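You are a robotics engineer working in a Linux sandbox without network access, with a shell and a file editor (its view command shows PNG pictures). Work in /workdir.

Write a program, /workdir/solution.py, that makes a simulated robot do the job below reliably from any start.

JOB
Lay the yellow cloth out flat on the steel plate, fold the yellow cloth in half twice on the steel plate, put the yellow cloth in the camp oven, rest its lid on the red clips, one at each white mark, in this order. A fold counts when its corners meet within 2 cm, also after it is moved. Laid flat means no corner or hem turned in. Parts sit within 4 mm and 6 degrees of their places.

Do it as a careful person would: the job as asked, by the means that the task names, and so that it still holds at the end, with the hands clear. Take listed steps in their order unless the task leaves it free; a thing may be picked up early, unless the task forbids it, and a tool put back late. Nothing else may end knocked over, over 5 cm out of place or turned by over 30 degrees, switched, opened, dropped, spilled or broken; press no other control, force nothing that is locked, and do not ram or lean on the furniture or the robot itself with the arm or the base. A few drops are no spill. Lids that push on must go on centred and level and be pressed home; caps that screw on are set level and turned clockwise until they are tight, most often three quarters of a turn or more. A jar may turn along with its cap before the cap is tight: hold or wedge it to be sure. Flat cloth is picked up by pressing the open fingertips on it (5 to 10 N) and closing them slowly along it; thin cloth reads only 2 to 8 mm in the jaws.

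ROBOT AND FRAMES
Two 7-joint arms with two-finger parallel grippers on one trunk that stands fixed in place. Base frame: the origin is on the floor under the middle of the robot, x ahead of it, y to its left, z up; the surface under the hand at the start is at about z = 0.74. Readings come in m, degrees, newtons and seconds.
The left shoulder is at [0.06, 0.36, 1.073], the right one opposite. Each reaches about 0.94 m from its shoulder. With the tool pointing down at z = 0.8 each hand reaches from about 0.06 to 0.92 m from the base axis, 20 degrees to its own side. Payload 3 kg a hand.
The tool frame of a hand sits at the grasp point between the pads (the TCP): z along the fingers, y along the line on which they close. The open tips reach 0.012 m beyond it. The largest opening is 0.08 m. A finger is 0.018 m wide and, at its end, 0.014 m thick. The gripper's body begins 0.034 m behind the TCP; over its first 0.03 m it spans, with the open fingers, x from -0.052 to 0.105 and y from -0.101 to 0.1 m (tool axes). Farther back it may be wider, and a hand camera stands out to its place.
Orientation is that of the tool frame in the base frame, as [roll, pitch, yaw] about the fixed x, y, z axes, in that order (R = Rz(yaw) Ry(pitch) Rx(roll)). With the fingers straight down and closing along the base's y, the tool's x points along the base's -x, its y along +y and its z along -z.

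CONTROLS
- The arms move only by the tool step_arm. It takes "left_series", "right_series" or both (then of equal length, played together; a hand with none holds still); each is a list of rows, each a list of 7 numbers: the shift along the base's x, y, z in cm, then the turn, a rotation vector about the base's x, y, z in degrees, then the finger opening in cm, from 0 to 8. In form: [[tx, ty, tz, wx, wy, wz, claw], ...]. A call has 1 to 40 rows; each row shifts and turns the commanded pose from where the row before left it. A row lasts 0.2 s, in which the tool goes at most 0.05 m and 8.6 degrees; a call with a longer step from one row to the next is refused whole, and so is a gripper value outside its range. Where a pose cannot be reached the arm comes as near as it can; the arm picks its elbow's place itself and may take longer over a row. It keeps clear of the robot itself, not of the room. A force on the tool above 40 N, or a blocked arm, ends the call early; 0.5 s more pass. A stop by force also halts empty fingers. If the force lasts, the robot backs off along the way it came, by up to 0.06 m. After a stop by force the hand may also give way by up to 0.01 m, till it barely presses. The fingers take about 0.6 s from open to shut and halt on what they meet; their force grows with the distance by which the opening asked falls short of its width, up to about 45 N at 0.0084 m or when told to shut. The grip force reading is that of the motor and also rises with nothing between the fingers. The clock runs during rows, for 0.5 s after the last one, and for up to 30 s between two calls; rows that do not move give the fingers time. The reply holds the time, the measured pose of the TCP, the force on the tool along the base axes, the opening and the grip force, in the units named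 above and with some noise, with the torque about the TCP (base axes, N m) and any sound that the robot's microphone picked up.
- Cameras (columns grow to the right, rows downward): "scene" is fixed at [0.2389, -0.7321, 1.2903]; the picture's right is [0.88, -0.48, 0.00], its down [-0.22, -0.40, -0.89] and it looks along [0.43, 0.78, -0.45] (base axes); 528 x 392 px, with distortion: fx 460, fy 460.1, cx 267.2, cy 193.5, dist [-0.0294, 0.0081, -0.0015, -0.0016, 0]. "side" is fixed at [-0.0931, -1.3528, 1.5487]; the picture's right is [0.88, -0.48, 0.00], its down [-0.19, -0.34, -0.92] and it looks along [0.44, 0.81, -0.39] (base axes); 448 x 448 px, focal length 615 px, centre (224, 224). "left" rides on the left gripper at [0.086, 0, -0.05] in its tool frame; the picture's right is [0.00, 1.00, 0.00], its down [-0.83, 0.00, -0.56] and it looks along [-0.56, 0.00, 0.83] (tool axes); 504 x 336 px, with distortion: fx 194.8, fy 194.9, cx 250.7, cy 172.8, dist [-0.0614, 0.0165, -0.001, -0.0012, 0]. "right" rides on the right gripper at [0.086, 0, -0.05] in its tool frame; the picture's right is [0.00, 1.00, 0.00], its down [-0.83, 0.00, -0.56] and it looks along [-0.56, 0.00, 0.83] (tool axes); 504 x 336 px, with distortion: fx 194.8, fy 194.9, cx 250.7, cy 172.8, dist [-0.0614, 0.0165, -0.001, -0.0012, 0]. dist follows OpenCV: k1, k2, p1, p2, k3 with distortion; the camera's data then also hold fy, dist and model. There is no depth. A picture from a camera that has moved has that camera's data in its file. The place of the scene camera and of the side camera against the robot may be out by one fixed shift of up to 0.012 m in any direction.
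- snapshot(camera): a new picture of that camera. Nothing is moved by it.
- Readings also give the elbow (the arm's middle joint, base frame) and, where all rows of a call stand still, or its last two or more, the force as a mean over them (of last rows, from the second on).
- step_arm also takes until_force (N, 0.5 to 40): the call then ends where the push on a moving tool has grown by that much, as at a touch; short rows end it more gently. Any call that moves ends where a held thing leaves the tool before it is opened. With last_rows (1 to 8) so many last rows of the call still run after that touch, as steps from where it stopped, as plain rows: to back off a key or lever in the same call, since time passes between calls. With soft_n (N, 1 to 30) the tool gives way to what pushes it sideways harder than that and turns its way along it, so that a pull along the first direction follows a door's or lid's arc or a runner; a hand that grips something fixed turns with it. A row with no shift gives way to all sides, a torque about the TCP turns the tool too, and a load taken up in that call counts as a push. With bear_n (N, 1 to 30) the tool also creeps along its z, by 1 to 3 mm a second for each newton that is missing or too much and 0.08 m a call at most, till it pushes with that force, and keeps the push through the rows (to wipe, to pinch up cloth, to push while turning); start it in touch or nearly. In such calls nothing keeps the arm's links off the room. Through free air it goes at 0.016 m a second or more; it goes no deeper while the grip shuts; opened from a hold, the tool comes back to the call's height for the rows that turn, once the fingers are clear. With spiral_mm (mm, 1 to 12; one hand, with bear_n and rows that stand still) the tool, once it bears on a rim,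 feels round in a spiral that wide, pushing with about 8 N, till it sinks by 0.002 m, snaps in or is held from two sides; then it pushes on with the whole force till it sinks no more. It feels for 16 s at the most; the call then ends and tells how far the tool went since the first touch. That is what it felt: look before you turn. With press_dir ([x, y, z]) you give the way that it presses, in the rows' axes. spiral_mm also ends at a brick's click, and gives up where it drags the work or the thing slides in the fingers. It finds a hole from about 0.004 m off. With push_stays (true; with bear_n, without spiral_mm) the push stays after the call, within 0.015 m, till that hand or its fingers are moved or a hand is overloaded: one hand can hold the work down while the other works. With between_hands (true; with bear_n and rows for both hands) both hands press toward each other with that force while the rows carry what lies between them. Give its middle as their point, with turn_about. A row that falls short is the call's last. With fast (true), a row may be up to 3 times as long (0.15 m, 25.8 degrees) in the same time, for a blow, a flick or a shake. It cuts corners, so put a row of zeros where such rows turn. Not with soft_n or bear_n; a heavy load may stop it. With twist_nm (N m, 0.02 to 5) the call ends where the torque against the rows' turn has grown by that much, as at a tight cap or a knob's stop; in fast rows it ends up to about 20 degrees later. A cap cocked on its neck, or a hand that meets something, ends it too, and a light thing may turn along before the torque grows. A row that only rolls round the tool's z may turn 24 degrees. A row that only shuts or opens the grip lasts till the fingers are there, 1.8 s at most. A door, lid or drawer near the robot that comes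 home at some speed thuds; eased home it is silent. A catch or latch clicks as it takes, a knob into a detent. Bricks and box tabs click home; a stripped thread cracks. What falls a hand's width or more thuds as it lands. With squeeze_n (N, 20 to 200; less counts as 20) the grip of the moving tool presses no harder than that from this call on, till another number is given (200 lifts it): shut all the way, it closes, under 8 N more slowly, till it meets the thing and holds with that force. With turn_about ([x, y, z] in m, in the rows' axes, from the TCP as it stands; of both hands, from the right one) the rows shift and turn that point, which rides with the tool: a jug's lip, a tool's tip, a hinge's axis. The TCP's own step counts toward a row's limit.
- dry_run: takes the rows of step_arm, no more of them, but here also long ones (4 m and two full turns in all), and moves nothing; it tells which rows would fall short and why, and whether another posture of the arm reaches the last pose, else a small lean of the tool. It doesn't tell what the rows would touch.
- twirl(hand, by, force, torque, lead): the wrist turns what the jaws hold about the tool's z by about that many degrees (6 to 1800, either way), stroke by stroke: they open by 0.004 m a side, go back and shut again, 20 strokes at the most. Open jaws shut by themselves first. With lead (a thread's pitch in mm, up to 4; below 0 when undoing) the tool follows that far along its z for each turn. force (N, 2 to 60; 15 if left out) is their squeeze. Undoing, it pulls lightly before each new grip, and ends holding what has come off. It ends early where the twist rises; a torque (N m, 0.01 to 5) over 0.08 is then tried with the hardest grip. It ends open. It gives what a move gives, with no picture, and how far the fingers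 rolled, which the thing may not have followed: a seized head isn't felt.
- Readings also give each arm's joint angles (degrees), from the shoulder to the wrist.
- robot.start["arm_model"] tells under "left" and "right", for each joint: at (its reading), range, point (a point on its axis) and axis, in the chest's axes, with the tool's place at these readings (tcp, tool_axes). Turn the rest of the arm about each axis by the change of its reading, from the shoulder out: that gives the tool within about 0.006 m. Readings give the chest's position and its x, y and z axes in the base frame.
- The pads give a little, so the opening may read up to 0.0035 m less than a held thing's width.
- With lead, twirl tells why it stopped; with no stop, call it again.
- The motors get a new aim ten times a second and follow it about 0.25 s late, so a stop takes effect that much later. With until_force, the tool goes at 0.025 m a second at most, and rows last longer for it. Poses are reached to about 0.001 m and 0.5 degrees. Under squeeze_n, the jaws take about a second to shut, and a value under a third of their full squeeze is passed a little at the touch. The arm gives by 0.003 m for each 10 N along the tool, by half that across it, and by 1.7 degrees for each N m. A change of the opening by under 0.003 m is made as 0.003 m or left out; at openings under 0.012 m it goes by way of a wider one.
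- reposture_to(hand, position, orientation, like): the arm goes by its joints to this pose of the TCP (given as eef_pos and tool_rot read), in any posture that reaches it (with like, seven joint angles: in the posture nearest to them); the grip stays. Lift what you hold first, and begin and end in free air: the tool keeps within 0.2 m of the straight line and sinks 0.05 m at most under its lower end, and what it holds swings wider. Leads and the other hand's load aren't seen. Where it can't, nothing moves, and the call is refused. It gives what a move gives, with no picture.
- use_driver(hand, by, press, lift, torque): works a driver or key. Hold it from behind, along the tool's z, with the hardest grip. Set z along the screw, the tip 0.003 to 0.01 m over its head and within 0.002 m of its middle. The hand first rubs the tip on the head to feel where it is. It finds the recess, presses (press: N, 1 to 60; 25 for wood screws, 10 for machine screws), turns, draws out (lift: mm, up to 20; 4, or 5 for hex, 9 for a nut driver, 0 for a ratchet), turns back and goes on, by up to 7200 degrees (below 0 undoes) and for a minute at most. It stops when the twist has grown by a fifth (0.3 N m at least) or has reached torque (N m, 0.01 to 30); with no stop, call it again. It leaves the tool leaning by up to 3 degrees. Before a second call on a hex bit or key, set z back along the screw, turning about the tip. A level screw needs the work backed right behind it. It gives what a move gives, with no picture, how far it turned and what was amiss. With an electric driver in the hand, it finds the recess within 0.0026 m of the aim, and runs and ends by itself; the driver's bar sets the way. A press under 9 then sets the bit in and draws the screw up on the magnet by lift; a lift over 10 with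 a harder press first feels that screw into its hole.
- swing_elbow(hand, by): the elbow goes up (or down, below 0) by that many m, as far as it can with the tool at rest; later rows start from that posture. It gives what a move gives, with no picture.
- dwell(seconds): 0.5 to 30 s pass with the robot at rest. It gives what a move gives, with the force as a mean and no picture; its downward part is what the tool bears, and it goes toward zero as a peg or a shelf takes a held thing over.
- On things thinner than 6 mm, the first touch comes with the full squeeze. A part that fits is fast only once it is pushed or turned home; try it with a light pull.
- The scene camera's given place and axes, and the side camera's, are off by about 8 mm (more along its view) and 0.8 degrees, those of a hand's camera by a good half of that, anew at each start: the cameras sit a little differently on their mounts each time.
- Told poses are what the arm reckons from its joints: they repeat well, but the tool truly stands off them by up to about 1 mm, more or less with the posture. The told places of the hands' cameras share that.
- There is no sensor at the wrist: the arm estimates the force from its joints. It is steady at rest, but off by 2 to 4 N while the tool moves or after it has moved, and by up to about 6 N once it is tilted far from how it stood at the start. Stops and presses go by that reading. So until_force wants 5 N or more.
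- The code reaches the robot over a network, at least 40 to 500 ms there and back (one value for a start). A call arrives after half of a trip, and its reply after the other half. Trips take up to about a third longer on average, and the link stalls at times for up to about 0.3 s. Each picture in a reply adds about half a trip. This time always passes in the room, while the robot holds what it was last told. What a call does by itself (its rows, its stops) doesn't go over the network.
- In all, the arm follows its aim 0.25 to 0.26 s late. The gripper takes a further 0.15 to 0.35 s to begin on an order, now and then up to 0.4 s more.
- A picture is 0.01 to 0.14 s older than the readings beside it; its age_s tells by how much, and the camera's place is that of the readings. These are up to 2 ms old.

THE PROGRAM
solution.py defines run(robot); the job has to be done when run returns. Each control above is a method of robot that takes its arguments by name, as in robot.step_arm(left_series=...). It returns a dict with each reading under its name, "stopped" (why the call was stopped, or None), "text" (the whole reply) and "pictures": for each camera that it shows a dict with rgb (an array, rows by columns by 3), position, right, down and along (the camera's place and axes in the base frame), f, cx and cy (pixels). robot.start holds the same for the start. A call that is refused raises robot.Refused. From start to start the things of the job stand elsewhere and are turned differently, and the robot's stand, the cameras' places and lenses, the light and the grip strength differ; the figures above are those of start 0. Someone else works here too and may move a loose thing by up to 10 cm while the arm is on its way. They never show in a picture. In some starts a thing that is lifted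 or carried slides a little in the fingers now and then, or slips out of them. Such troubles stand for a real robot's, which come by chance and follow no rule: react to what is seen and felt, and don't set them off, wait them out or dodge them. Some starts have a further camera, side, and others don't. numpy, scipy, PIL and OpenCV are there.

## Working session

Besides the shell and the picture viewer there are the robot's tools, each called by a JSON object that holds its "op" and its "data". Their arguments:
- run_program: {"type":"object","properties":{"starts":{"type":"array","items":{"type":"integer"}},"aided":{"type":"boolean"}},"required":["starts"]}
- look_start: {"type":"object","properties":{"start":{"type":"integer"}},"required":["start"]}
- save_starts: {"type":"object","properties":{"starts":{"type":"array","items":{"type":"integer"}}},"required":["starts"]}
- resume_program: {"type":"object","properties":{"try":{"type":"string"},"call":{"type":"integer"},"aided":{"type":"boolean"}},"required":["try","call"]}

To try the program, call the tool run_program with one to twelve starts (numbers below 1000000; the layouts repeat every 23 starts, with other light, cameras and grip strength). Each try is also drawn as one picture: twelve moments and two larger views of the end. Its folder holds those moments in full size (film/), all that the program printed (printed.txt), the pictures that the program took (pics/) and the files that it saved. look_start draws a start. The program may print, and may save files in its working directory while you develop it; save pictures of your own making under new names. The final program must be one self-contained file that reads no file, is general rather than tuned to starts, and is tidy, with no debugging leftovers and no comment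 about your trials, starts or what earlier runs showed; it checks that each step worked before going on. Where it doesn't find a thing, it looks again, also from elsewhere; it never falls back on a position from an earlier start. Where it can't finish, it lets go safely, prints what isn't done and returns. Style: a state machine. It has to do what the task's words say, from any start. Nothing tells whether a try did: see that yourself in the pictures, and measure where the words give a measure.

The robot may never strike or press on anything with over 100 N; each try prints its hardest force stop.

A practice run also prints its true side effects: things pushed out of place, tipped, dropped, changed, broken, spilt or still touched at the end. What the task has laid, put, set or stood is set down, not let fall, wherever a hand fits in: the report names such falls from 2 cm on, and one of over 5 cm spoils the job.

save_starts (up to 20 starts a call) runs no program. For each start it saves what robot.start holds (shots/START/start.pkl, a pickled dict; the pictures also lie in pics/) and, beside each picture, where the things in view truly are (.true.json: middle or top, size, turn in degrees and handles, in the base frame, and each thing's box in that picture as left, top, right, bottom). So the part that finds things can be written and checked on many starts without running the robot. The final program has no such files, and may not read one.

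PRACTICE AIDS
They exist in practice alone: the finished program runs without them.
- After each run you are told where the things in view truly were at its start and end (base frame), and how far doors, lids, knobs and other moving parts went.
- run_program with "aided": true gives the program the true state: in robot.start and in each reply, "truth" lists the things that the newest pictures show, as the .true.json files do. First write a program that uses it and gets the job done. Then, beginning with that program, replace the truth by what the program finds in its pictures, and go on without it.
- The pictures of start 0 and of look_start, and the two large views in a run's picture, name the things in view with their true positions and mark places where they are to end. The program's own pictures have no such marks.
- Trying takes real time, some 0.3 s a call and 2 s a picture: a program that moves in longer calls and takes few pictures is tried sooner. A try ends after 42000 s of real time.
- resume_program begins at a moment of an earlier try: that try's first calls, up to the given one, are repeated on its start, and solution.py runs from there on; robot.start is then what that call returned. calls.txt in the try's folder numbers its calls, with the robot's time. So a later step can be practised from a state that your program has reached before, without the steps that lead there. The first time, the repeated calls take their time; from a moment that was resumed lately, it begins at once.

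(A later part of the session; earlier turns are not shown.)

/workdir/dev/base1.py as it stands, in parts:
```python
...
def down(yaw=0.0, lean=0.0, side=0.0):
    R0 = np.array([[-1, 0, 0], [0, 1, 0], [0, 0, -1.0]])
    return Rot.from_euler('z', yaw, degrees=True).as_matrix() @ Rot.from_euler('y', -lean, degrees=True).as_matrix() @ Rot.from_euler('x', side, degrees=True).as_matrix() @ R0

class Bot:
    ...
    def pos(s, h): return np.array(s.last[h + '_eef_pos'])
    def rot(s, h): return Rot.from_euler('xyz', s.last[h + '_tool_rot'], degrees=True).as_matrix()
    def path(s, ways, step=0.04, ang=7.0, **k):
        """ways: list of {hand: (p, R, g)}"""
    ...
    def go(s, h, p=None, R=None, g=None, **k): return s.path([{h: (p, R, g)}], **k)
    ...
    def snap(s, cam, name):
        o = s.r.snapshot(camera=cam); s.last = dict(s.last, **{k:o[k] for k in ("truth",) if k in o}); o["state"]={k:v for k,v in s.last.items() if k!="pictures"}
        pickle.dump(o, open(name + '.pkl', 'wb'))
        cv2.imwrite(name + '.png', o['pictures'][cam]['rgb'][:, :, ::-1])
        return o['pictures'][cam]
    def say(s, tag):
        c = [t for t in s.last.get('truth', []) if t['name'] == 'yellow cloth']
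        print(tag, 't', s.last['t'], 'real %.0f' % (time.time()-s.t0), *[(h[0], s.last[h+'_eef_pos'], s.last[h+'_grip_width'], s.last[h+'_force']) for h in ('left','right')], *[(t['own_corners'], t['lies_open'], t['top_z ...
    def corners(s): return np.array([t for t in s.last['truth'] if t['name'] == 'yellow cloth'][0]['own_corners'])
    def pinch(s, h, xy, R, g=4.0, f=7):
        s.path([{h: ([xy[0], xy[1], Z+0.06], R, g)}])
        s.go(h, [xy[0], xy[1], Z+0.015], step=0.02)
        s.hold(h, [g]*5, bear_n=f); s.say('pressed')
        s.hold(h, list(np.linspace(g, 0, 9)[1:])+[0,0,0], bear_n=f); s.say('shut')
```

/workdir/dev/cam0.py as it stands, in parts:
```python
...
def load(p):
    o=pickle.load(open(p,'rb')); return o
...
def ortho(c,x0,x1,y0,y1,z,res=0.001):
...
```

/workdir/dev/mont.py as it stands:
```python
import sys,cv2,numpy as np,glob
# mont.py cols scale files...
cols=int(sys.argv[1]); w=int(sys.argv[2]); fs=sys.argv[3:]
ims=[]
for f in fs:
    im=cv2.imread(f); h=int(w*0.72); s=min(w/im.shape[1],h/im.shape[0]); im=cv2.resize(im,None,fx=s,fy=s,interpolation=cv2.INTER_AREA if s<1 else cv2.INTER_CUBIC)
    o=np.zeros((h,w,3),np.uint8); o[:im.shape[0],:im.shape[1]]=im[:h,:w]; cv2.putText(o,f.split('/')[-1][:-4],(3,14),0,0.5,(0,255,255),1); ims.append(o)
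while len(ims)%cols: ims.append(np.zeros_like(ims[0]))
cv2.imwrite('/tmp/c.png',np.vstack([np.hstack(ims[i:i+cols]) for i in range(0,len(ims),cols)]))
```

{"op": "run_program", "data": {"starts": [0], "aided": true}}

```text
start 0: the program ran to its end; ended at 31 s after 19 calls; force stops 0; side effects: none; picture: runs/006_start0/film.png
truly, at the start (base frame, m): yellow cloth middle [0.676, 0.537, 0.759], its own corners [[0.672, 0.545, 0.741], [0.682, 0.451, 0.746], [0.697, 0.455, 0.763], [0.602, 0.611, 0.741]], 29% lying open; steel plate top [0.765, 0.085, 0.74], turned -90.0 degrees; oven top [0.825, -0.208, 0.766], turned -99.0 degrees; camp oven middle [0.825, -0.208, 0.786], turned -99.0 degrees; rim clip middle [0.591, -0.112, 0.76], turned -87.0 degrees; rim clip middle [0.594, -0.166, 0.76], turned -87.0 degrees; rim clip middle [0.597, -0.22, 0.76], turned -87.0 degrees; rim clip middle [0.6, -0.274, 0.76], turned -87.0 degrees; rim clip middle [0.603, -0.328, 0.76], turned -87.0 degrees; camp oven lid middle [0.945, 0.444, 0.766], turned -88.0 degrees; clip board middle [0.597, -0.22, 0.752], turned -87.0 degrees
truly, at the end (base frame, m): yellow cloth middle [0.672, 0.536, 0.758], its own corners [[0.672, 0.545, 0.741], [0.682, 0.45, 0.746], [0.694, 0.456, 0.768], [0.596, 0.607, 0.741]], 30% lying open; steel plate top [0.765, 0.085, 0.74], turned -90.0 degrees; oven top [0.825, -0.208, 0.766], turned -99.0 degrees; camp oven middle [0.825, -0.208, 0.786], turned -99.0 degrees; rim clip middle [0.591, -0.112, 0.76], turned -87.0 degrees; rim clip middle [0.594, -0.166, 0.76], turned -87.0 degrees; rim clip middle [0.597, -0.22, 0.76], turned -87.0 degrees; rim clip middle [0.6, -0.274, 0.76], turned -87.0 degrees; rim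 clip middle [0.603, -0.328, 0.76], turned -87.0 degrees; camp oven lid middle [0.945, 0.444, 0.766], turned -88.0 degrees; clip board middle [0.597, -0.22, 0.752], turned -87.0 degrees
pressed t 6.7 real 12 ('l', [0.6206, 0.5895, 0.7551], 0.03, [-1.0, 0.6, 6.9]) ('r', [0.6082, -0.1818, 1.056], 0.0802, [-0.4, -1.7, -1.3]) ([[0.672, 0.545, 0.741], [0.682, 0.451, 0.746], [0.697, 0.455, 0.763], [0.608, 0.615, 0.741]], 0.3, 0.793)
shut t 12.5 real 31 ('l', [0.6205, 0.5898, 0.7553], 0.0, [0.6, 1.1, 6.7]) ('r', [0.6082, -0.1819, 1.056], 0.0802, [-0.3, -1.5, -1.1]) ([[0.672, 0.545, 0.741], [0.682, 0.45, 0.746], [0.694, 0.456, 0.768], [0.596, 0.607, 0.741]], 0.3, 0.793)
up t 13.9 real 36 ('l', [0.6195, 0.5886, 0.8128], 0.0, [0.3, 1.3, -0.1]) ('r', [0.6083, -0.1817, 1.0559], 0.0802, [-0.1, -0.8, -0.9]) ([[0.672, 0.545, 0.741], [0.682, 0.45, 0.746], [0.694, 0.456, 0.768], [0.596, 0.607, 0.741]], 0.3, 0.793)
up t 16.6 real 38 ('l', [0.6198, 0.5004, 0.9995], 0.0, [-0.2, 0.8, 0.0]) ('r', [0.6083, -0.1818, 1.0559], 0.0802, [0.6, -0.7, -1.1]) ([[0.672, 0.545, 0.741], [0.682, 0.45, 0.746], [0.694, 0.456, 0.768], [0.596, 0.607, 0.741]], 0.3, 0.793)
up t 20.9 real 42 ('l', [0.6595, 0.1501, 1.2207], 0.0, [-0.3, 0.4, -0.3]) ('r', [0.6081, -0.1816, 1.0561], 0.0802, [0.7, 0.5, 0.4]) ([[0.672, 0.545, 0.741], [0.682, 0.45, 0.746], [0.694, 0.456, 0.768], [0.596, 0.607, 0.741]], 0.3, 0.793)
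hang t 20.9 real 44 ('l', [0.6595, 0.1501, 1.2207], 0.0, [-0.3, 0.4, -0.3]) ('r', [0.6081, -0.1816, 1.0561], 0.0802, [0.7, 0.5, 0.4]) ([[0.672, 0.545, 0.741], [0.682, 0.45, 0.746], [0.694, 0.456, 0.768], [0.596, 0.607, 0.741]], 0.3, 0.793)
hang t 26.1 real 46 ('l', [0.6599, 0.1493, 1.2206], 0.0, [-0.6, 0.6, -0.2]) ('r', [0.6083, -0.1817, 1.0559], 0.0802, [0.7, 0.9, -0.1]) ([[0.672, 0.545, 0.741], [0.682, 0.45, 0.746], [0.694, 0.456, 0.768], [0.596, 0.607, 0.741]], 0.3, 0.793)
hang t 30.3 real 49 ('l', [0.66, 0.1494, 1.2199], 0.0, [-0.5, 0.1, 0.4]) ('r', [0.6083, -0.1817, 1.0559], 0.0802, [0.7, 0.8, -0.1]) ([[0.672, 0.545, 0.741], [0.682, 0.45, 0.746], [0.694, 0.456, 0.768], [0.596, 0.607, 0.741]], 0.3, 0.793)
```

```bash
cd /workdir/runs/006_start0; python3 ../../dev/mont.py 4 480 a?.png
```

```text
(no output)
```

View /tmp/c.png

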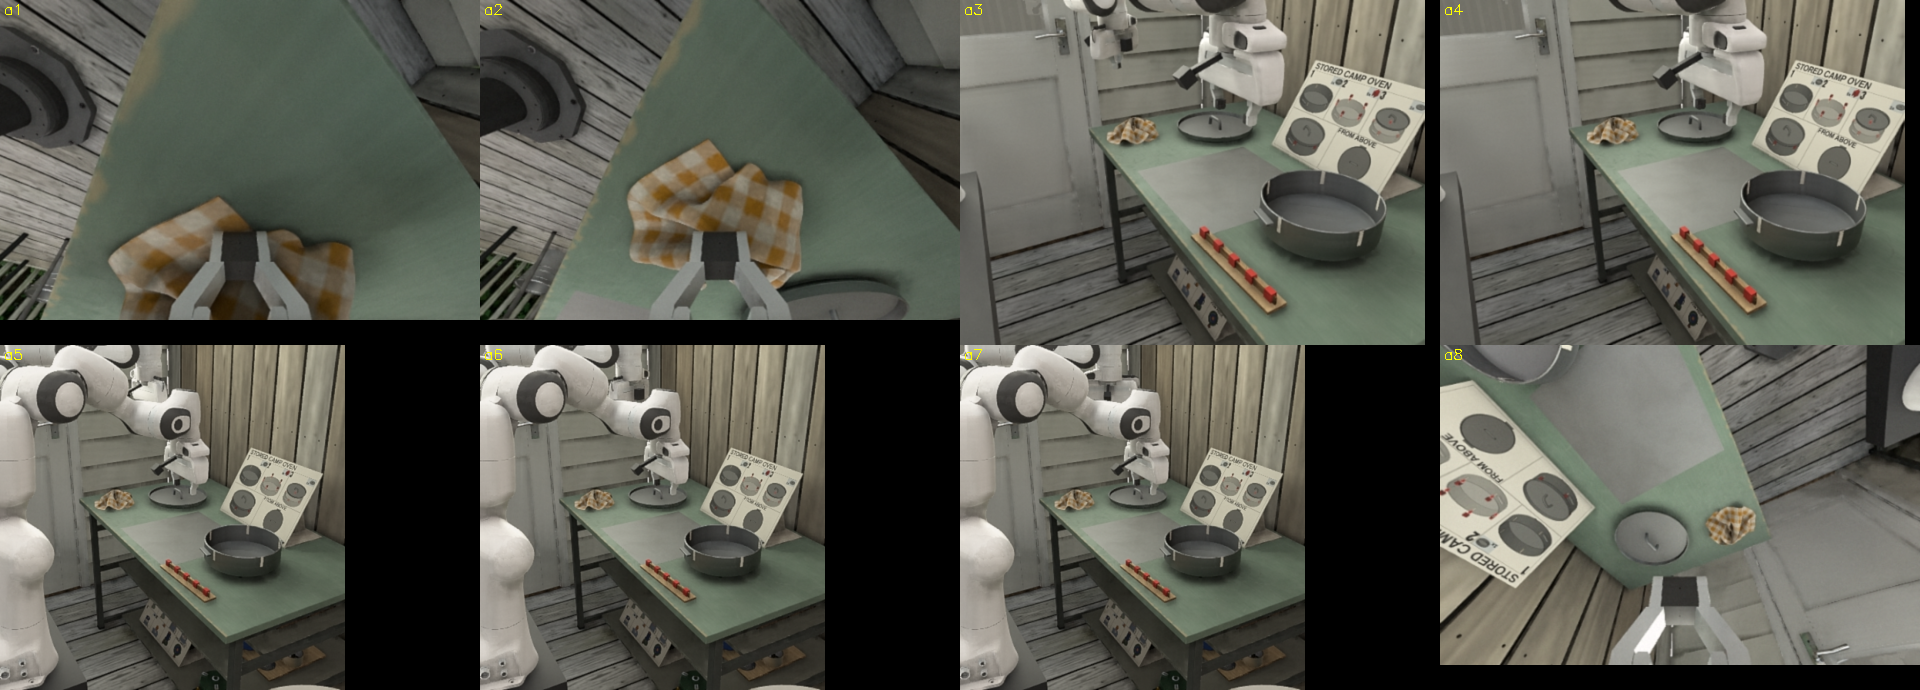

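```bash
cd /workdir/dev; cat > exp2.py <<'E'
def run(robot):
    b = Bot(robot)
    u=np.array([0.6,-0.8])
    b.go('left',[0.61,0.6,0.86],down(37),5)
    for i,(d,g,yaw) in enumerate([(0.045,5,37),(0.045,5,-53),(0.06,8,37)]):
        b.snap('left','p%d'%i); c=b.corners()[3][:2]
        b.pinch('left', c+u*d, down(yaw),g=g)
        b.snap('left','q%d'%i)
        b.go('left',b.pos('left')+[0,0,0.08],step=0.02); b.snap('left','r%d'%i); b.say('up')
        if b.last['left_grip_width']>0.001: break
    else: return
    b.go('right',[0.5,-0.3,1.0])
    b.go('left',[0.62,0.5,1.0],step=0.03);  b.snap('scene','a3')
    b.path([{'left':([0.62,0.4,1.2],)},{'left':([0.66,0.15,1.2],down(0))}],step=0.03);  b.snap('scene','a4')
    robot.dwell(seconds=2); b.snap('scene','a5'); b.say('hang')
    b.go('left',R=down(-60)); b.snap('scene','a6')
    b.go('left',R=down(60)); b.snap('scene','a7'); b.say('hang')
    b.snap('left','a8')
E
cat base1.py exp2.py > ../solution.py
```

```text
(no output)
```

{"op": "run_program", "data": {"starts": [0], "aided": true}}

```text
start 0: the program ran to its end; ended at 29 s after 21 calls; force stops 0; side effects: ov cloth is still touched; picture: runs/007_start0/film.png
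truly, at the start (base frame, m): yellow cloth middle [0.676, 0.537, 0.759], its own corners [[0.672, 0.545, 0.741], [0.682, 0.451, 0.746], [0.697, 0.455, 0.763], [0.602, 0.611, 0.741]], 29% lying open; steel plate top [0.765, 0.085, 0.74], turned -90.0 degrees; oven top [0.825, -0.208, 0.766], turned -99.0 degrees; camp oven middle [0.825, -0.208, 0.786], turned -99.0 degrees; rim clip middle [0.591, -0.112, 0.76], turned -87.0 degrees; rim clip middle [0.594, -0.166, 0.76], turned -87.0 degrees; rim clip middle [0.597, -0.22, 0.76], turned -87.0 degrees; rim clip middle [0.6, -0.274, 0.76], turned -87.0 degrees; rim clip middle [0.603, -0.328, 0.76], turned -87.0 degrees; camp oven lid middle [0.945, 0.444, 0.766], turned -88.0 degrees; clip board middle [0.597, -0.22, 0.752], turned -87.0 degrees
truly, at the end (base frame, m): yellow cloth middle [0.672, 0.15, 1.092], its own corners [[0.711, 0.143, 1.025], [0.709, 0.187, 0.938], [0.654, 0.086, 1.002], [0.65, 0.163, 1.16]], 13% lying open; steel plate top [0.765, 0.085, 0.74], turned -90.0 degrees; oven top [0.825, -0.208, 0.766], turned -99.0 degrees; camp oven middle [0.825, -0.208, 0.786], turned -99.0 degrees; rim clip middle [0.591, -0.112, 0.76], turned -87.0 degrees; rim clip middle [0.594, -0.166, 0.76], turned -87.0 degrees; rim clip middle [0.597, -0.22, 0.76], turned -87.0 degrees; rim clip middle [0.6, -0.274, 0.76], turned -87.0 degrees; rim clip middle [0.603, -0.328, 0.76], turned -87.0 degrees; camp oven lid middle [0.945, 0.444, 0.766], turned -88.0 degrees; clip board middle [0.597, -0.22, 0.752], turned -87.0 degrees
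pressed t 5.7 real 12 ('l', [0.6293, 0.5756, 0.754], 0.0498, [-1.9, 0.6, 7.0]) ('r', [0.6081, -0.1818, 1.0558], 0.0802, [0.0, -0.6, -0.1]) ([[0.673, 0.544, 0.741], [0.682, 0.449, 0.746], [0.7, 0.456, 0.761], [0.603, 0.612, 0.741]], 0.29, 0.791)
shut t 10.6 real 30 ('l', [0.6297, 0.5755, 0.754], 0.0023, [-1.2, -0.7, 7.4]) ('r', [0.6081, -0.1819, 1.0559], 0.0802, [0.0, -0.6, -0.1]) ([[0.673, 0.545, 0.741], [0.682, 0.449, 0.746], [0.697, 0.456, 0.765], [0.618, 0.593, 0.741]], 0.27, 0.791)
up t 12.1 real 38 ('l', [0.6284, 0.5752, 0.83], 0.0023, [0.2, -0.4, -0.1]) ('r', [0.6084, -0.1815, 1.0556], 0.0802, [0.3, -0.5, -0.4]) ([[0.674, 0.55, 0.742], [0.68, 0.449, 0.746], [0.655, 0.446, 0.778], [0.626, 0.588, 0.79]], 0.26, 0.856)
hang t 19.9 real 85 ('l', [0.6589, 0.1502, 1.1991], 0.0023, [-0.3, 0.5, 0.0]) ('r', [0.4996, -0.2999, 1.0], 0.0802, [0.6, 0.2, -1.2]) ([[0.68, 0.103, 1.026], [0.718, 0.127, 0.939], [0.608, 0.12, 1.002], [0.665, 0.163, 1.159]], 0.14, 1.223)
hang t 29.2 real 116 ('l', [0.6598, 0.1502, 1.1984], 0.0023, [0.2, 0.6, 0.2]) ('r', [0.4996, -0.3, 0.9999], 0.0802, [1.1, 0.4, -1.3]) ([[0.712, 0.144, 1.025], [0.705, 0.19, 0.938], [0.658, 0.089, 1.002], [0.65, 0.163, 1.159]], 0.14, 1.222)
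```

```bash
cd /workdir/runs/007_start0; python3 ../../dev/mont.py 4 480 [qr]?.png a?.png
```

```text
(no output)
```

View /tmp/c.png

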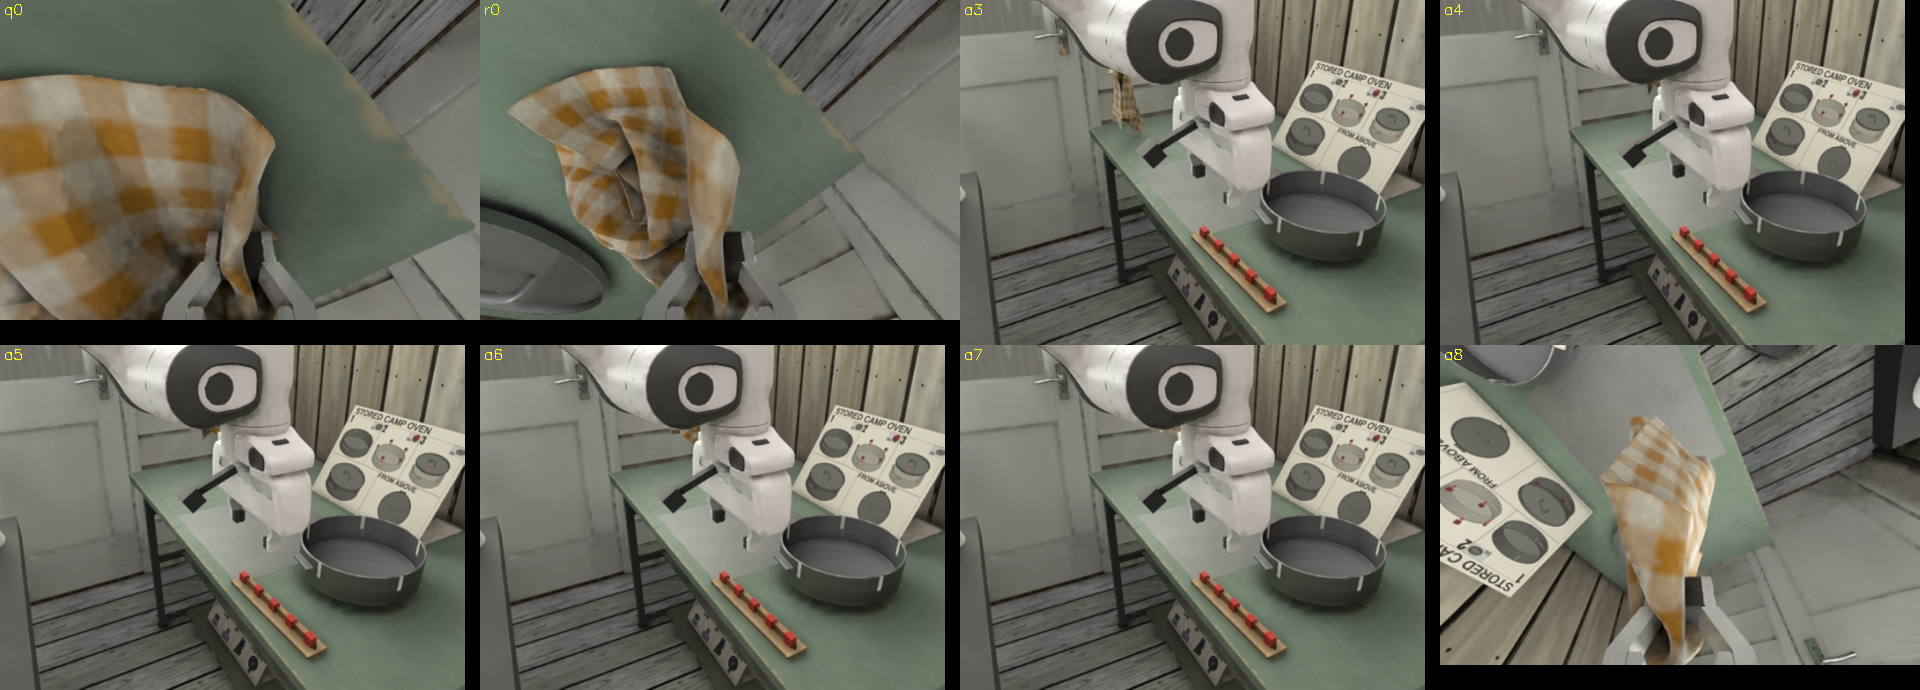

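```bash
cd /workdir/dev; cat > exp3.py <<'E'
def run(robot):
    b = Bot(robot)
    b.go('left',[0.68,0.15,1.12],down(0))
    b.go('right',[0.55,-0.05,1.03],down(57,50))
    for i,y in enumerate([0,-45,-90,-135]):
        b.go('left',R=down(y)); b.snap('right','h%d'%i)
    b.go('right',[0.66,-0.08,1.0],down(70,-10))
    for i,y in enumerate([-135,-45,45]):
        b.go('left',[0.70,0.05,1.08],down(y))
        b.path([{'left':([0.70,0.05,1.0],)},{'left':([0.70,0.15,0.9],)},{'left':([0.70,0.30,0.79],)},{'left':([0.70,0.36,0.775],)}],step=0.03)
        b.snap('right','l%d'%i); b.say('laid')
        b.go('left',[0.70,0.25,1.08])
E
cat base1.py exp3.py > ../solution.py
```

```text
(no output)
```

{"op": "resume_program", "data": {"try": "007_start0", "call": 20, "aided": true}}

```text
start 0: the program ran to its end; ended at 62 s after 23 calls; force stops 0; side effects: ov cloth is still touched; picture: runs/008_start0/film.png
truly, at the start (base frame, m): yellow cloth middle [0.676, 0.537, 0.759], its own corners [[0.672, 0.545, 0.741], [0.682, 0.451, 0.746], [0.697, 0.455, 0.763], [0.602, 0.611, 0.741]], 29% lying open; steel plate top [0.765, 0.085, 0.74], turned -90.0 degrees; oven top [0.825, -0.208, 0.766], turned -99.0 degrees; camp oven middle [0.825, -0.208, 0.786], turned -99.0 degrees; rim clip middle [0.591, -0.112, 0.76], turned -87.0 degrees; rim clip middle [0.594, -0.166, 0.76], turned -87.0 degrees; rim clip middle [0.597, -0.22, 0.76], turned -87.0 degrees; rim clip middle [0.6, -0.274, 0.76], turned -87.0 degrees; rim clip middle [0.603, -0.328, 0.76], turned -87.0 degrees; camp oven lid middle [0.945, 0.444, 0.766], turned -88.0 degrees; clip board middle [0.597, -0.22, 0.752], turned -87.0 degrees
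truly, at the end (base frame, m): yellow cloth middle [0.712, 0.262, 0.974], its own corners [[0.751, 0.252, 0.904], [0.765, 0.323, 0.829], [0.681, 0.202, 0.88], [0.695, 0.264, 1.04]], 14% lying open; steel plate top [0.765, 0.085, 0.74], turned -90.0 degrees; oven top [0.825, -0.208, 0.766], turned -99.0 degrees; camp oven middle [0.825, -0.208, 0.786], turned -99.0 degrees; rim clip middle [0.591, -0.112, 0.76], turned -87.0 degrees; rim clip middle [0.594, -0.166, 0.76], turned -87.0 degrees; rim clip middle [0.597, -0.22, 0.76], turned -87.0 degrees; rim clip middle [0.6, -0.274, 0.76], turned -87.0 degrees; rim clip middle [0.603, -0.328, 0.76], turned -87.0 degrees; camp oven lid middle [0.945, 0.444, 0.766], turned -88.0 degrees; clip board middle [0.597, -0.22, 0.752], turned -87.0 degrees
['left hand out of reach, approached as far as the arm can: row 1 (row 1: the arm would meet the other arm; short by 0.009 m and 0.0 degrees)']
laid t 48.2 real 102 ('l', [0.6994, 0.0496, 1.0626], 0.0023, [0.7, -0.7, 0.5]) ('r', [0.6587, -0.0802, 1.0007], 0.0802, [0.0, 0.4, -0.9]) ([[0.653, 0.068, 0.89], [0.648, 0.013, 0.805], [0.731, 0.116, 0.869], [0.702, 0.035, 1.022]], 0.13, 1.084)
['left hand out of reach, approached as far as the arm can: row 13 (row 13: the arm would meet the other arm; short by 0.01 m and 4.0 degrees)']
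['left hand out of reach, approached as far as the arm can: row 2 (row 2: the arm would meet the other arm; short by 0.022 m and 0.0 degrees)']
laid t 54.1 real 135 ('l', [0.6999, 0.0563, 1.0488], 0.0023, [0.2, 1.5, 0.1]) ('r', [0.659, -0.0799, 1.0003], 0.0802, [0.0, -0.6, 0.8]) ([[0.678, 0.001, 0.876], [0.737, -0.014, 0.793], [0.637, 0.076, 0.854], [0.715, 0.059, 1.009]], 0.14, 1.073)
['left hand out of reach, approached as far as the arm can: row 14 (row 14: the arm would meet the other arm; short by 0.006 m and 3.0 degrees)']
['left hand out of reach, approached as far as the arm can: row 2 (row 2: the arm would meet the other arm; short by 0.027 m and 0.0 degrees)']
laid t 60.1 real 169 ('l', [0.6999, 0.0545, 1.0564], 0.0023, [-0.5, 1.1, -0.1]) ('r', [0.6591, -0.0802, 1.0003], 0.0802, [-0.5, 0.8, -0.9]) ([[0.752, 0.033, 0.883], [0.762, 0.089, 0.799], [0.676, -0.006, 0.861], [0.696, 0.069, 1.017]], 0.14, 1.08)
```

```bash
cd /workdir/runs/008*; python3 ../../dev/mont.py 4 480 h?.png l?.png
```

```text
(no output)
```

View /tmp/c.png

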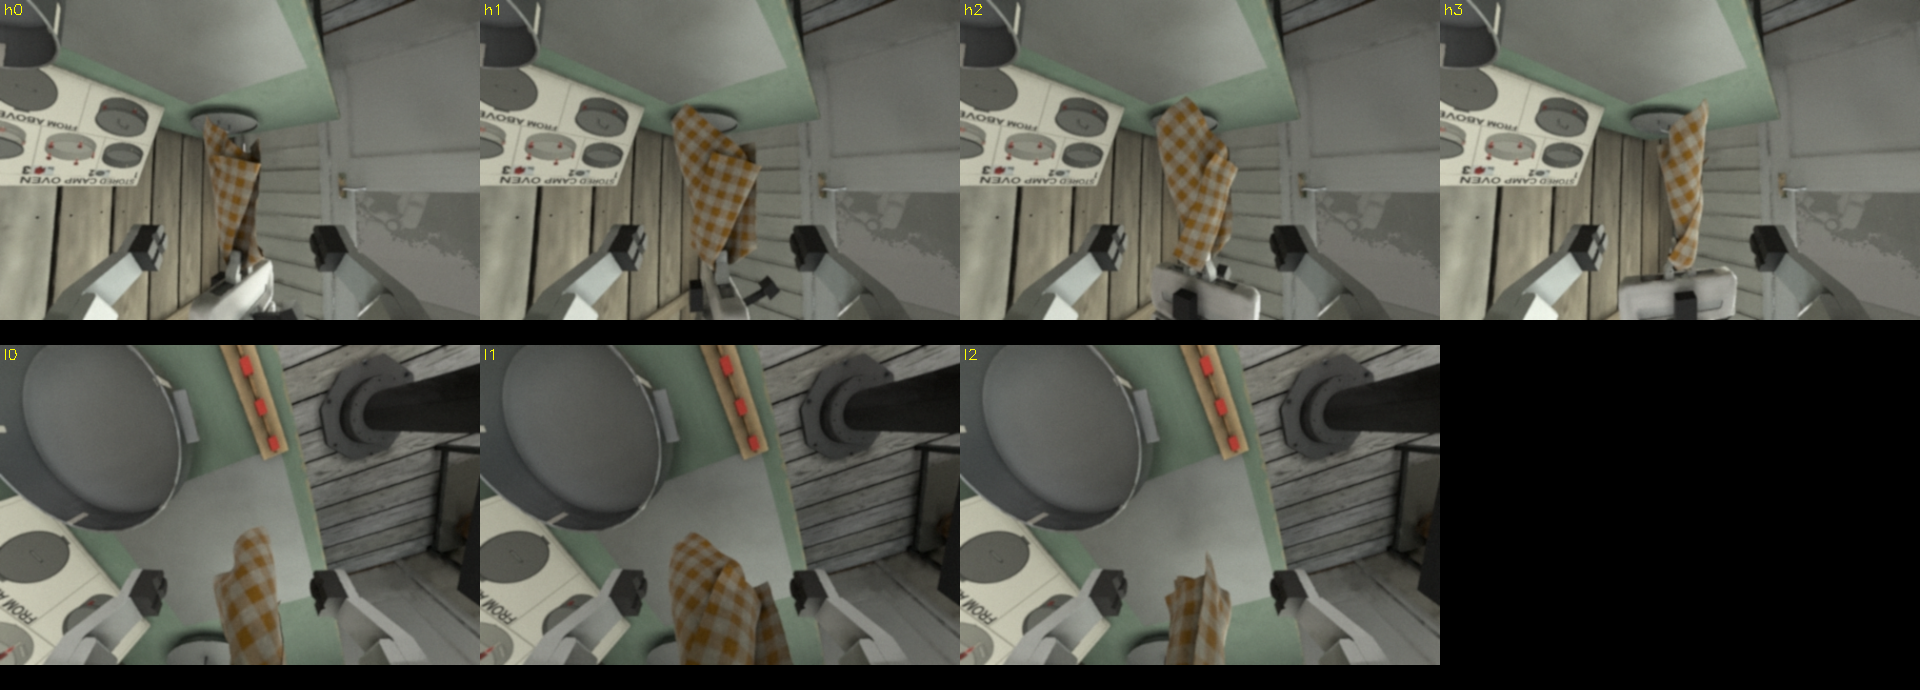

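```bash
cd /workdir/dev; cat > exp3.py <<'E'
def run(robot):
    b = Bot(robot)
    b.go('right',[0.60,-0.10,1.0],down(40,0))
    b.go('right',[0.55,-0.25,1.0],down(40,0))
    for i,y in enumerate([0,90,-90]):
        b.go('left',[0.70,0.10,1.05],down(y))
        b.path([{'left':([0.70,0.10,0.99],)},{'left':([0.70,0.17,0.9],)},{'left':([0.70,0.30,0.79],)},{'left':([0.70,0.38,0.775],)}],step=0.03)
        b.go('right',[0.68,0.08,0.95],down(60,-5))
        b.snap('right','l%d'%i); b.say('laid'); b.snap('left','m%d'%i)
        if i==2: break
        b.path([{'right':([0.55,-0.25,1.0],down(40,0)),'left':([0.70,0.30,1.05],)}])
E
cat base1.py exp3.py > ../solution.py
```

```text
(no output)
```

{"op": "resume_program", "data": {"try": "007_start0", "call": 20, "aided": true}}

```text
start 0: the program ran to its end; ended at 70 s after 19 calls; force stops 0; side effects: ov cloth is still touched; picture: runs/009_start0/film.png
truly, at the start (base frame, m): yellow cloth middle [0.676, 0.537, 0.759], its own corners [[0.672, 0.545, 0.741], [0.682, 0.451, 0.746], [0.697, 0.455, 0.763], [0.602, 0.611, 0.741]], 29% lying open; steel plate top [0.765, 0.085, 0.74], turned -90.0 degrees; oven top [0.825, -0.208, 0.766], turned -99.0 degrees; camp oven middle [0.825, -0.208, 0.786], turned -99.0 degrees; rim clip middle [0.591, -0.112, 0.76], turned -87.0 degrees; rim clip middle [0.594, -0.166, 0.76], turned -87.0 degrees; rim clip middle [0.597, -0.22, 0.76], turned -87.0 degrees; rim clip middle [0.6, -0.274, 0.76], turned -87.0 degrees; rim clip middle [0.603, -0.328, 0.76], turned -87.0 degrees; camp oven lid middle [0.945, 0.444, 0.766], turned -88.0 degrees; clip board middle [0.597, -0.22, 0.752], turned -87.0 degrees
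truly, at the end (base frame, m): yellow cloth middle [0.711, 0.294, 0.756], its own corners [[0.676, 0.202, 0.754], [0.799, 0.17, 0.749], [0.635, 0.278, 0.741], [0.726, 0.37, 0.745]], 33% lying open; steel plate top [0.765, 0.085, 0.74], turned -90.0 degrees; oven top [0.825, -0.208, 0.766], turned -99.0 degrees; camp oven middle [0.825, -0.208, 0.786], turned -99.0 degrees; rim clip middle [0.591, -0.112, 0.76], turned -87.0 degrees; rim clip middle [0.594, -0.166, 0.76], turned -87.0 degrees; rim clip middle [0.597, -0.22, 0.76], turned -87.0 degrees; rim clip middle [0.6, -0.274, 0.76], turned -87.0 degrees; rim clip middle [0.603, -0.328, 0.76], turned -87.0 degrees; camp oven lid middle [0.945, 0.444, 0.766], turned -88.0 degrees; clip board middle [0.597, -0.22, 0.752], turned -87.0 degrees
laid t 40.9 real 56 ('l', [0.6998, 0.3805, 0.7753], 0.0023, [0.3, 0.5, 0.9]) ('r', [0.6801, 0.0796, 0.9501], 0.0802, [0.7, 0.2, -1.9]) ([[0.741, 0.202, 0.748], [0.828, 0.17, 0.741], [0.624, 0.211, 0.741], [0.704, 0.37, 0.741]], 0.41, 0.802)
laid t 53.3 real 119 ('l', [0.6995, 0.3805, 0.7747], 0.0023, [-0.8, -0.4, 0.4]) ('r', [0.6808, 0.0786, 0.951], 0.0802, [-0.7, 0.5, -1.2]) ([[0.735, 0.26, 0.751], [0.744, 0.233, 0.741], [0.736, 0.203, 0.743], [0.694, 0.381, 0.741]], 0.24, 0.8)
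laid t 69.6 real 194 ('l', [0.7003, 0.3804, 0.7746], 0.0023, [0.9, -0.4, 0.5]) ('r', [0.6796, 0.079, 0.9507], 0.0802, [-0.4, 0.1, -1.4]) ([[0.676, 0.202, 0.755], [0.799, 0.17, 0.749], [0.635, 0.278, 0.741], [0.726, 0.37, 0.745]], 0.33, 0.799)
```

```bash
cd /workdir/runs/009*; python3 ../../dev/mont.py 3 504 l?.png m?.png
```

```text
(no output)
```

View /tmp/c.png

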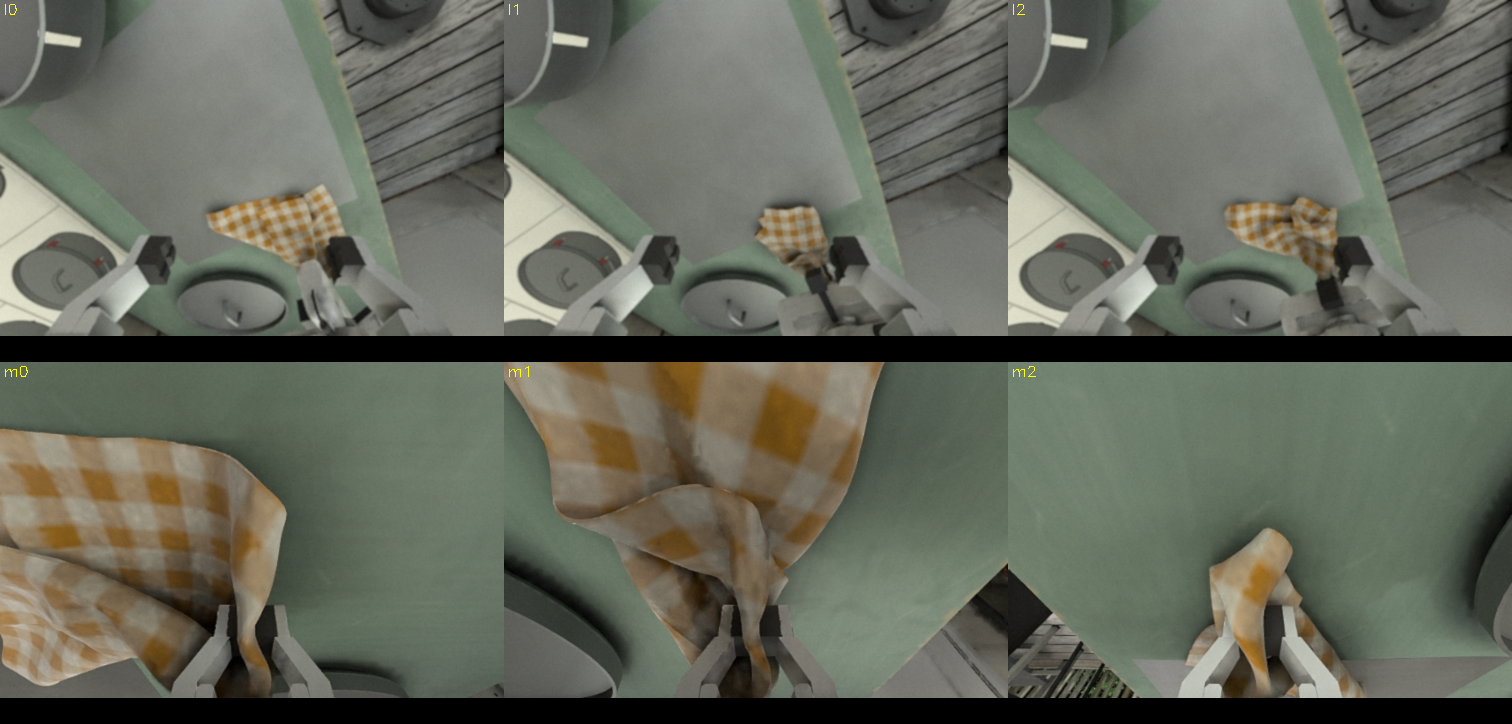

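```bash
cd /workdir/dev; cat > exp3.py <<'E'
def run(robot):
    b = Bot(robot)
    b.go('right',[0.55,-0.25,1.0],down(0,0))
    b.go('left',[0.57,0.17,1.05],down(-90))
    b.path([{'left':([0.57,0.17,0.99],)},{'left':([0.64,0.17,0.9],)},{'left':([0.77,0.17,0.79],)},{'left':([0.825,0.17,0.77],)}],step=0.03)
    b.go('left',g=5); b.go('left',[0.82,0.17,0.85]); b.go('left',[0.70,0.13,0.97],down(0,-25),8)
    b.snap('left','top'); b.say('laid')
    for name,RL,RR in [('camout',down(-90),down(90)),('camout15',down(-90,15),down(90,15)),('camout30',down(-90,30),down(90,30)),('fwd',down(0),down(0)),('45',down(-45),down(45))]:
        for d in (0.24,0.2,0.17,0.14,0.11):
            L=[list((np.array([0.66,0.1+d/2,0.76])-b.pos('left'))*100)+list(Rot.from_matrix(RL@b.rot('left').T).as_rotvec(degrees=True))+[5]]
            R=[list((np.array([0.66,0.1-d/2,0.76])-b.pos('right'))*100)+list(Rot.from_matrix(RR@b.rot('right').T).as_rotvec(degrees=True))+[5]]
            o=robot.dry_run(left_series=L,right_series=R); print(name,d,o['text'][:170].replace('\n',' '))
E
cat base1.py exp3.py > ../solution.py
```

```text
(no output)
```

{"op": "resume_program", "data": {"try": "007_start0", "call": 20, "aided": true}}

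```text
start 0: the program ran to its end; ended at 46 s after 32 calls; force stops 0; side effects: none; picture: runs/010_start0/film.png
truly, at the start (base frame, m): yellow cloth middle [0.676, 0.537, 0.759], its own corners [[0.672, 0.545, 0.741], [0.682, 0.451, 0.746], [0.697, 0.455, 0.763], [0.602, 0.611, 0.741]], 29% lying open; steel plate top [0.765, 0.085, 0.74], turned -90.0 degrees; oven top [0.825, -0.208, 0.766], turned -99.0 degrees; camp oven middle [0.825, -0.208, 0.786], turned -99.0 degrees; rim clip middle [0.591, -0.112, 0.76], turned -87.0 degrees; rim clip middle [0.594, -0.166, 0.76], turned -87.0 degrees; rim clip middle [0.597, -0.22, 0.76], turned -87.0 degrees; rim clip middle [0.6, -0.274, 0.76], turned -87.0 degrees; rim clip middle [0.603, -0.328, 0.76], turned -87.0 degrees; camp oven lid middle [0.945, 0.444, 0.766], turned -88.0 degrees; clip board middle [0.597, -0.22, 0.752], turned -87.0 degrees
truly, at the end (base frame, m): yellow cloth middle [0.731, 0.155, 0.75], its own corners [[0.645, 0.128, 0.755], [0.621, 0.044, 0.757], [0.652, 0.253, 0.741], [0.81, 0.161, 0.741]], 43% lying open; steel plate top [0.765, 0.085, 0.74], turned -90.0 degrees; oven top [0.825, -0.208, 0.766], turned -99.0 degrees; camp oven middle [0.825, -0.208, 0.786], turned -99.0 degrees; rim clip middle [0.591, -0.112, 0.76], turned -87.0 degrees; rim clip middle [0.594, -0.166, 0.76], turned -87.0 degrees; rim clip middle [0.597, -0.22, 0.76], turned -87.0 degrees; rim clip middle [0.6, -0.274, 0.76], turned -87.0 degrees; rim clip middle [0.603, -0.328, 0.76], turned -87.0 degrees; camp oven lid middle [0.945, 0.444, 0.766], turned -88.0 degrees; clip board middle [0.597, -0.22, 0.752], turned -87.0 degrees
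laid t 44.6 real 57 ('l', [0.6996, 0.1297, 0.9699], 0.0798, [-0.8, 0.1, 0.2]) ('r', [0.5504, -0.2499, 1.0003], 0.0802, [0.5, 0.4, -1.4]) ([[0.645, 0.128, 0.755], [0.621, 0.044, 0.757], [0.652, 0.253, 0.741], [0.81, 0.161, 0.741]], 0.43, 0.789)
camout 0.24 every row is in reach
camout 0.2 every row is in reach
camout 0.17 every row is in reach
camout 0.14 every row is in reach
camout 0.11 every row is in reach
camout15 0.24 every row is in reach
camout15 0.2 every row is in reach
camout15 0.17 every row is in reach
camout15 0.14 every row is in reach
camout15 0.11 every row is in reach
camout30 0.24 every row is in reach
camout30 0.2 every row is in reach
camout30 0.17 every row is in reach
camout30 0.14 every row is in reach
camout30 0.11 every row is in reach
fwd 0.24 every row is in reach
fwd 0.2 every row is in reach
fwd 0.17 every row is in reach
fwd 0.14 every row is in reach
fwd 0.11 every row is in reach
45 0.24 every row is in reach
45 0.2 every row is in reach
45 0.17 every row is in reach
45 0.14 every row is in reach
45 0.11 every row is in reach
```

```bash
cd /workdir/runs/010*; tail -3 calls.txt; grep -n snapshot calls.txt | tail -2; cat > /workdir/dev/top.py <<'E'
import sys; sys.path.insert(0,'/workdir/dev')
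from cam0 import *
ims=[]
for f in sys.argv[1:]:
    o=load(f); c=list(o['pictures'].values())[0]
    im=ortho(c,0.52,0.98,-0.12,0.38,0.742,0.001)[:,:,::-1].copy()
    for x in np.arange(0.55,0.98,0.05): cv2.putText(im,'%.2f'%x,(0,int((0.98-x)*1000)),0,0.35,(255,255,255)); cv2.line(im,(0,int((0.98-x)*1000)),(40,int((0.98-x)*1000)),(255,255,255))
    for y in np.arange(-0.1,0.38,0.05): cv2.putText(im,'%.2f'%y,(int((0.38-y)*1000),455),0,0.35,(255,255,255)); cv2.line(im,(int((0.38-y)*1000),440),(int((0.38-y)*1000),460),(255,255,255))
    for t in o.get('truth',[]):
        if t['name']=='yellow cloth':
            for i,p in enumerate(t['own_corners']): q=(int((0.38-p[1])*1000),int((0.98-p[0])*1000)); cv2.circle(im,q,3,(255,0,0),-1); cv2.putText(im,str(i),q,0,0.5,(255,0,0))
            cv2.putText(im,str(t['lies_open']),(200,14),0,0.5,(0,255,255))
    cv2.putText(im,f.split('/')[-1][:-4],(50,14),0,0.5,(0,255,255))
    ims.append(im)
n=min(4,len(ims))
while len(ims)%n: ims.append(ims[0]*0)
cv2.imwrite('/tmp/c.png',np.vstack([np.hstack(ims[i:i+n]) for i in range(0,len(ims),n)]))
E
python3 /workdir/dev/top.py top.pkl
```

```text
50 45.9 s dry_run
51 46.0 s dry_run
52 46.0 s dry_run
20:20 29.3 s snapshot
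27:27 44.7 s snapshot
```

View /tmp/c.png

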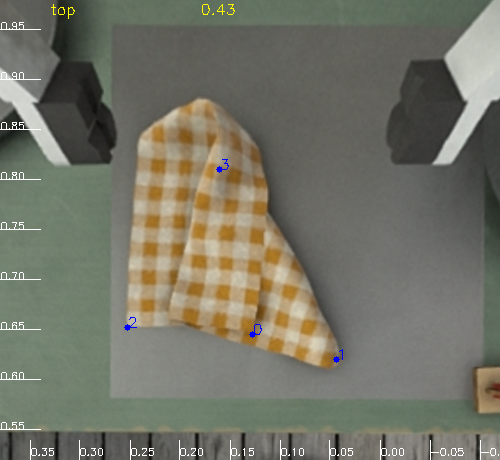

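```bash
cd /workdir/dev; cat > exp4.py <<'E'
def run(robot):
    b = Bot(robot)
    b.go('left',[0.684,0.238,0.82],down(-90,15),5)
    b.pinch('left',[0.684,0.238],down(-90,0),5)
    b.go('right',[0.655,0.02,0.84],down(100,10),5)
    b.pinch('right',[0.657,0.068],down(100,0),5)
    b.snap('left','a0'); b.snap('right','a1')
    b.path([{'left':([0.684,0.238,0.80],),'right':([0.657,0.06,0.8],)},{'left':([0.72,0.20,1.03],down(-90,10)),'right':([0.72,0.0,1.03],down(90,10))}],step=0.03)
    b.say('up'); b.snap('scene','a2')
    for i in range(5):
        b.path([{'left':([0.72,0.205+i*0.005,1.03],),'right':([0.72,-0.005-i*0.005,1.03],)}]); robot.dwell(seconds=0.5); b.snap('scene','b%d'%i); b.say('stretch')
        if np.linalg.norm(b.last['left_force'])>4: break
E
cat base1.py exp4.py > ../solution.py
```

```text
(no output)
```

{"op": "resume_program", "data": {"try": "010_start0", "call": 27, "aided": true}}

```text
start 0: the program ran to its end; ended at 74 s after 17 calls; force stops 0; side effects: ov cloth is still touched; picture: runs/011_start0/film.png
truly, at the start (base frame, m): yellow cloth middle [0.676, 0.537, 0.759], its own corners [[0.672, 0.545, 0.741], [0.682, 0.451, 0.746], [0.697, 0.455, 0.763], [0.602, 0.611, 0.741]], 29% lying open; steel plate top [0.765, 0.085, 0.74], turned -90.0 degrees; oven top [0.825, -0.208, 0.766], turned -99.0 degrees; camp oven middle [0.825, -0.208, 0.786], turned -99.0 degrees; rim clip middle [0.591, -0.112, 0.76], turned -87.0 degrees; rim clip middle [0.594, -0.166, 0.76], turned -87.0 degrees; rim clip middle [0.597, -0.22, 0.76], turned -87.0 degrees; rim clip middle [0.6, -0.274, 0.76], turned -87.0 degrees; rim clip middle [0.603, -0.328, 0.76], turned -87.0 degrees; camp oven lid middle [0.945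, 0.444, 0.766], turned -88.0 degrees; clip board middle [0.597, -0.22, 0.752], turned -87.0 degrees
truly, at the end (base frame, m): yellow cloth middle [0.729, 0.09, 0.954], its own corners [[0.733, 0.008, 0.9], [0.703, -0.016, 1.014], [0.712, 0.209, 1.007], [0.683, 0.153, 0.809]], 15% lying open; steel plate top [0.765, 0.085, 0.74], turned -90.0 degrees; oven top [0.825, -0.208, 0.766], turned -99.0 degrees; camp oven middle [0.825, -0.208, 0.786], turned -99.0 degrees; rim clip middle [0.591, -0.112, 0.76], turned -87.0 degrees; rim clip middle [0.594, -0.166, 0.76], turned -87.0 degrees; rim clip middle [0.597, -0.22, 0.76], turned -87.0 degrees; rim clip middle [0.6, -0.274, 0.76], turned -87.0 degrees; rim clip middle [0.603, -0.328, 0.76], turned -87.0 degrees; camp oven lid middle [0.945, 0.444, 0.766], turned -88.0 degrees; clip board middle [0.597, -0.22, 0.752], turned -87.0 degrees
pressed t 53.0 real 11 ('l', [0.684, 0.2385, 0.754], 0.0498, [0.5, 1.3, 6.8]) ('r', [0.5501, -0.2502, 1.0003], 0.0802, [0.9, 0.3, -0.1]) ([[0.645, 0.128, 0.756], [0.621, 0.043, 0.757], [0.654, 0.253, 0.74], [0.81, 0.16, 0.741]], 0.43, 0.789)
shut t 56.0 real 20 ('l', [0.6845, 0.2383, 0.754], 0.0087, [-0.1, 0.2, 6.1]) ('r', [0.5501, -0.2502, 1.0003], 0.0802, [0.9, 0.4, -0.2]) ([[0.643, 0.128, 0.749], [0.622, 0.043, 0.756], [0.677, 0.252, 0.74], [0.808, 0.157, 0.743]], 0.4, 0.784)
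pressed t 64.7 real 46 ('l', [0.6847, 0.2381, 0.754], 0.0087, [-0.3, 0.6, 7.0]) ('r', [0.6585, 0.0688, 0.7543], 0.0502, [0.4, -1.2, 6.5]) ([[0.643, 0.129, 0.748], [0.631, 0.048, 0.749], [0.677, 0.252, 0.74], [0.808, 0.157, 0.743]], 0.4, 0.784)
shut t 69.0 real 62 ('l', [0.6847, 0.2381, 0.754], 0.0087, [0.2, 0.5, 7.2]) ('r', [0.6585, 0.0692, 0.7543], 0.0034, [1.4, 0.4, 6.6]) ([[0.633, 0.128, 0.759], [0.652, 0.052, 0.75], [0.677, 0.252, 0.74], [0.802, 0.154, 0.741]], 0.37, 0.785)
up t 72.0 real 79 ('l', [0.7183, 0.1992, 1.027], 0.0087, [0.0, -2.4, -0.3]) ('r', [0.7189, 0.0004, 1.0263], 0.0034, [0.9, 4.7, 0.1]) ([[0.753, 0.0, 0.976], [0.704, -0.014, 1.01], [0.714, 0.207, 1.002], [0.672, 0.153, 0.804]], 0.15, 1.04)
stretch t 72.8 real 90 ('l', [0.7199, 0.2016, 1.0307], 0.0087, [0.1, -8.9, -0.5]) ('r', [0.7187, -0.0022, 1.0304], 0.0034, [-0.2, 10.9, -1.1]) ([[0.733, 0.009, 0.9], [0.703, -0.016, 1.014], [0.712, 0.209, 1.007], [0.684, 0.152, 0.809]], 0.15, 1.045)
```

```bash
cd /workdir/runs/011*; grep -n snapshot calls.txt | tail -7;  python3 ../../dev/mont.py 4 480 a?.png b?.png
```

```text
18:18 25.0 s snapshot
20:20 29.3 s snapshot
27:27 44.7 s snapshot
38:38 69.1 s snapshot
39:39 69.2 s snapshot
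41:41 72.0 s snapshot
44:44 73.9 s snapshot
```

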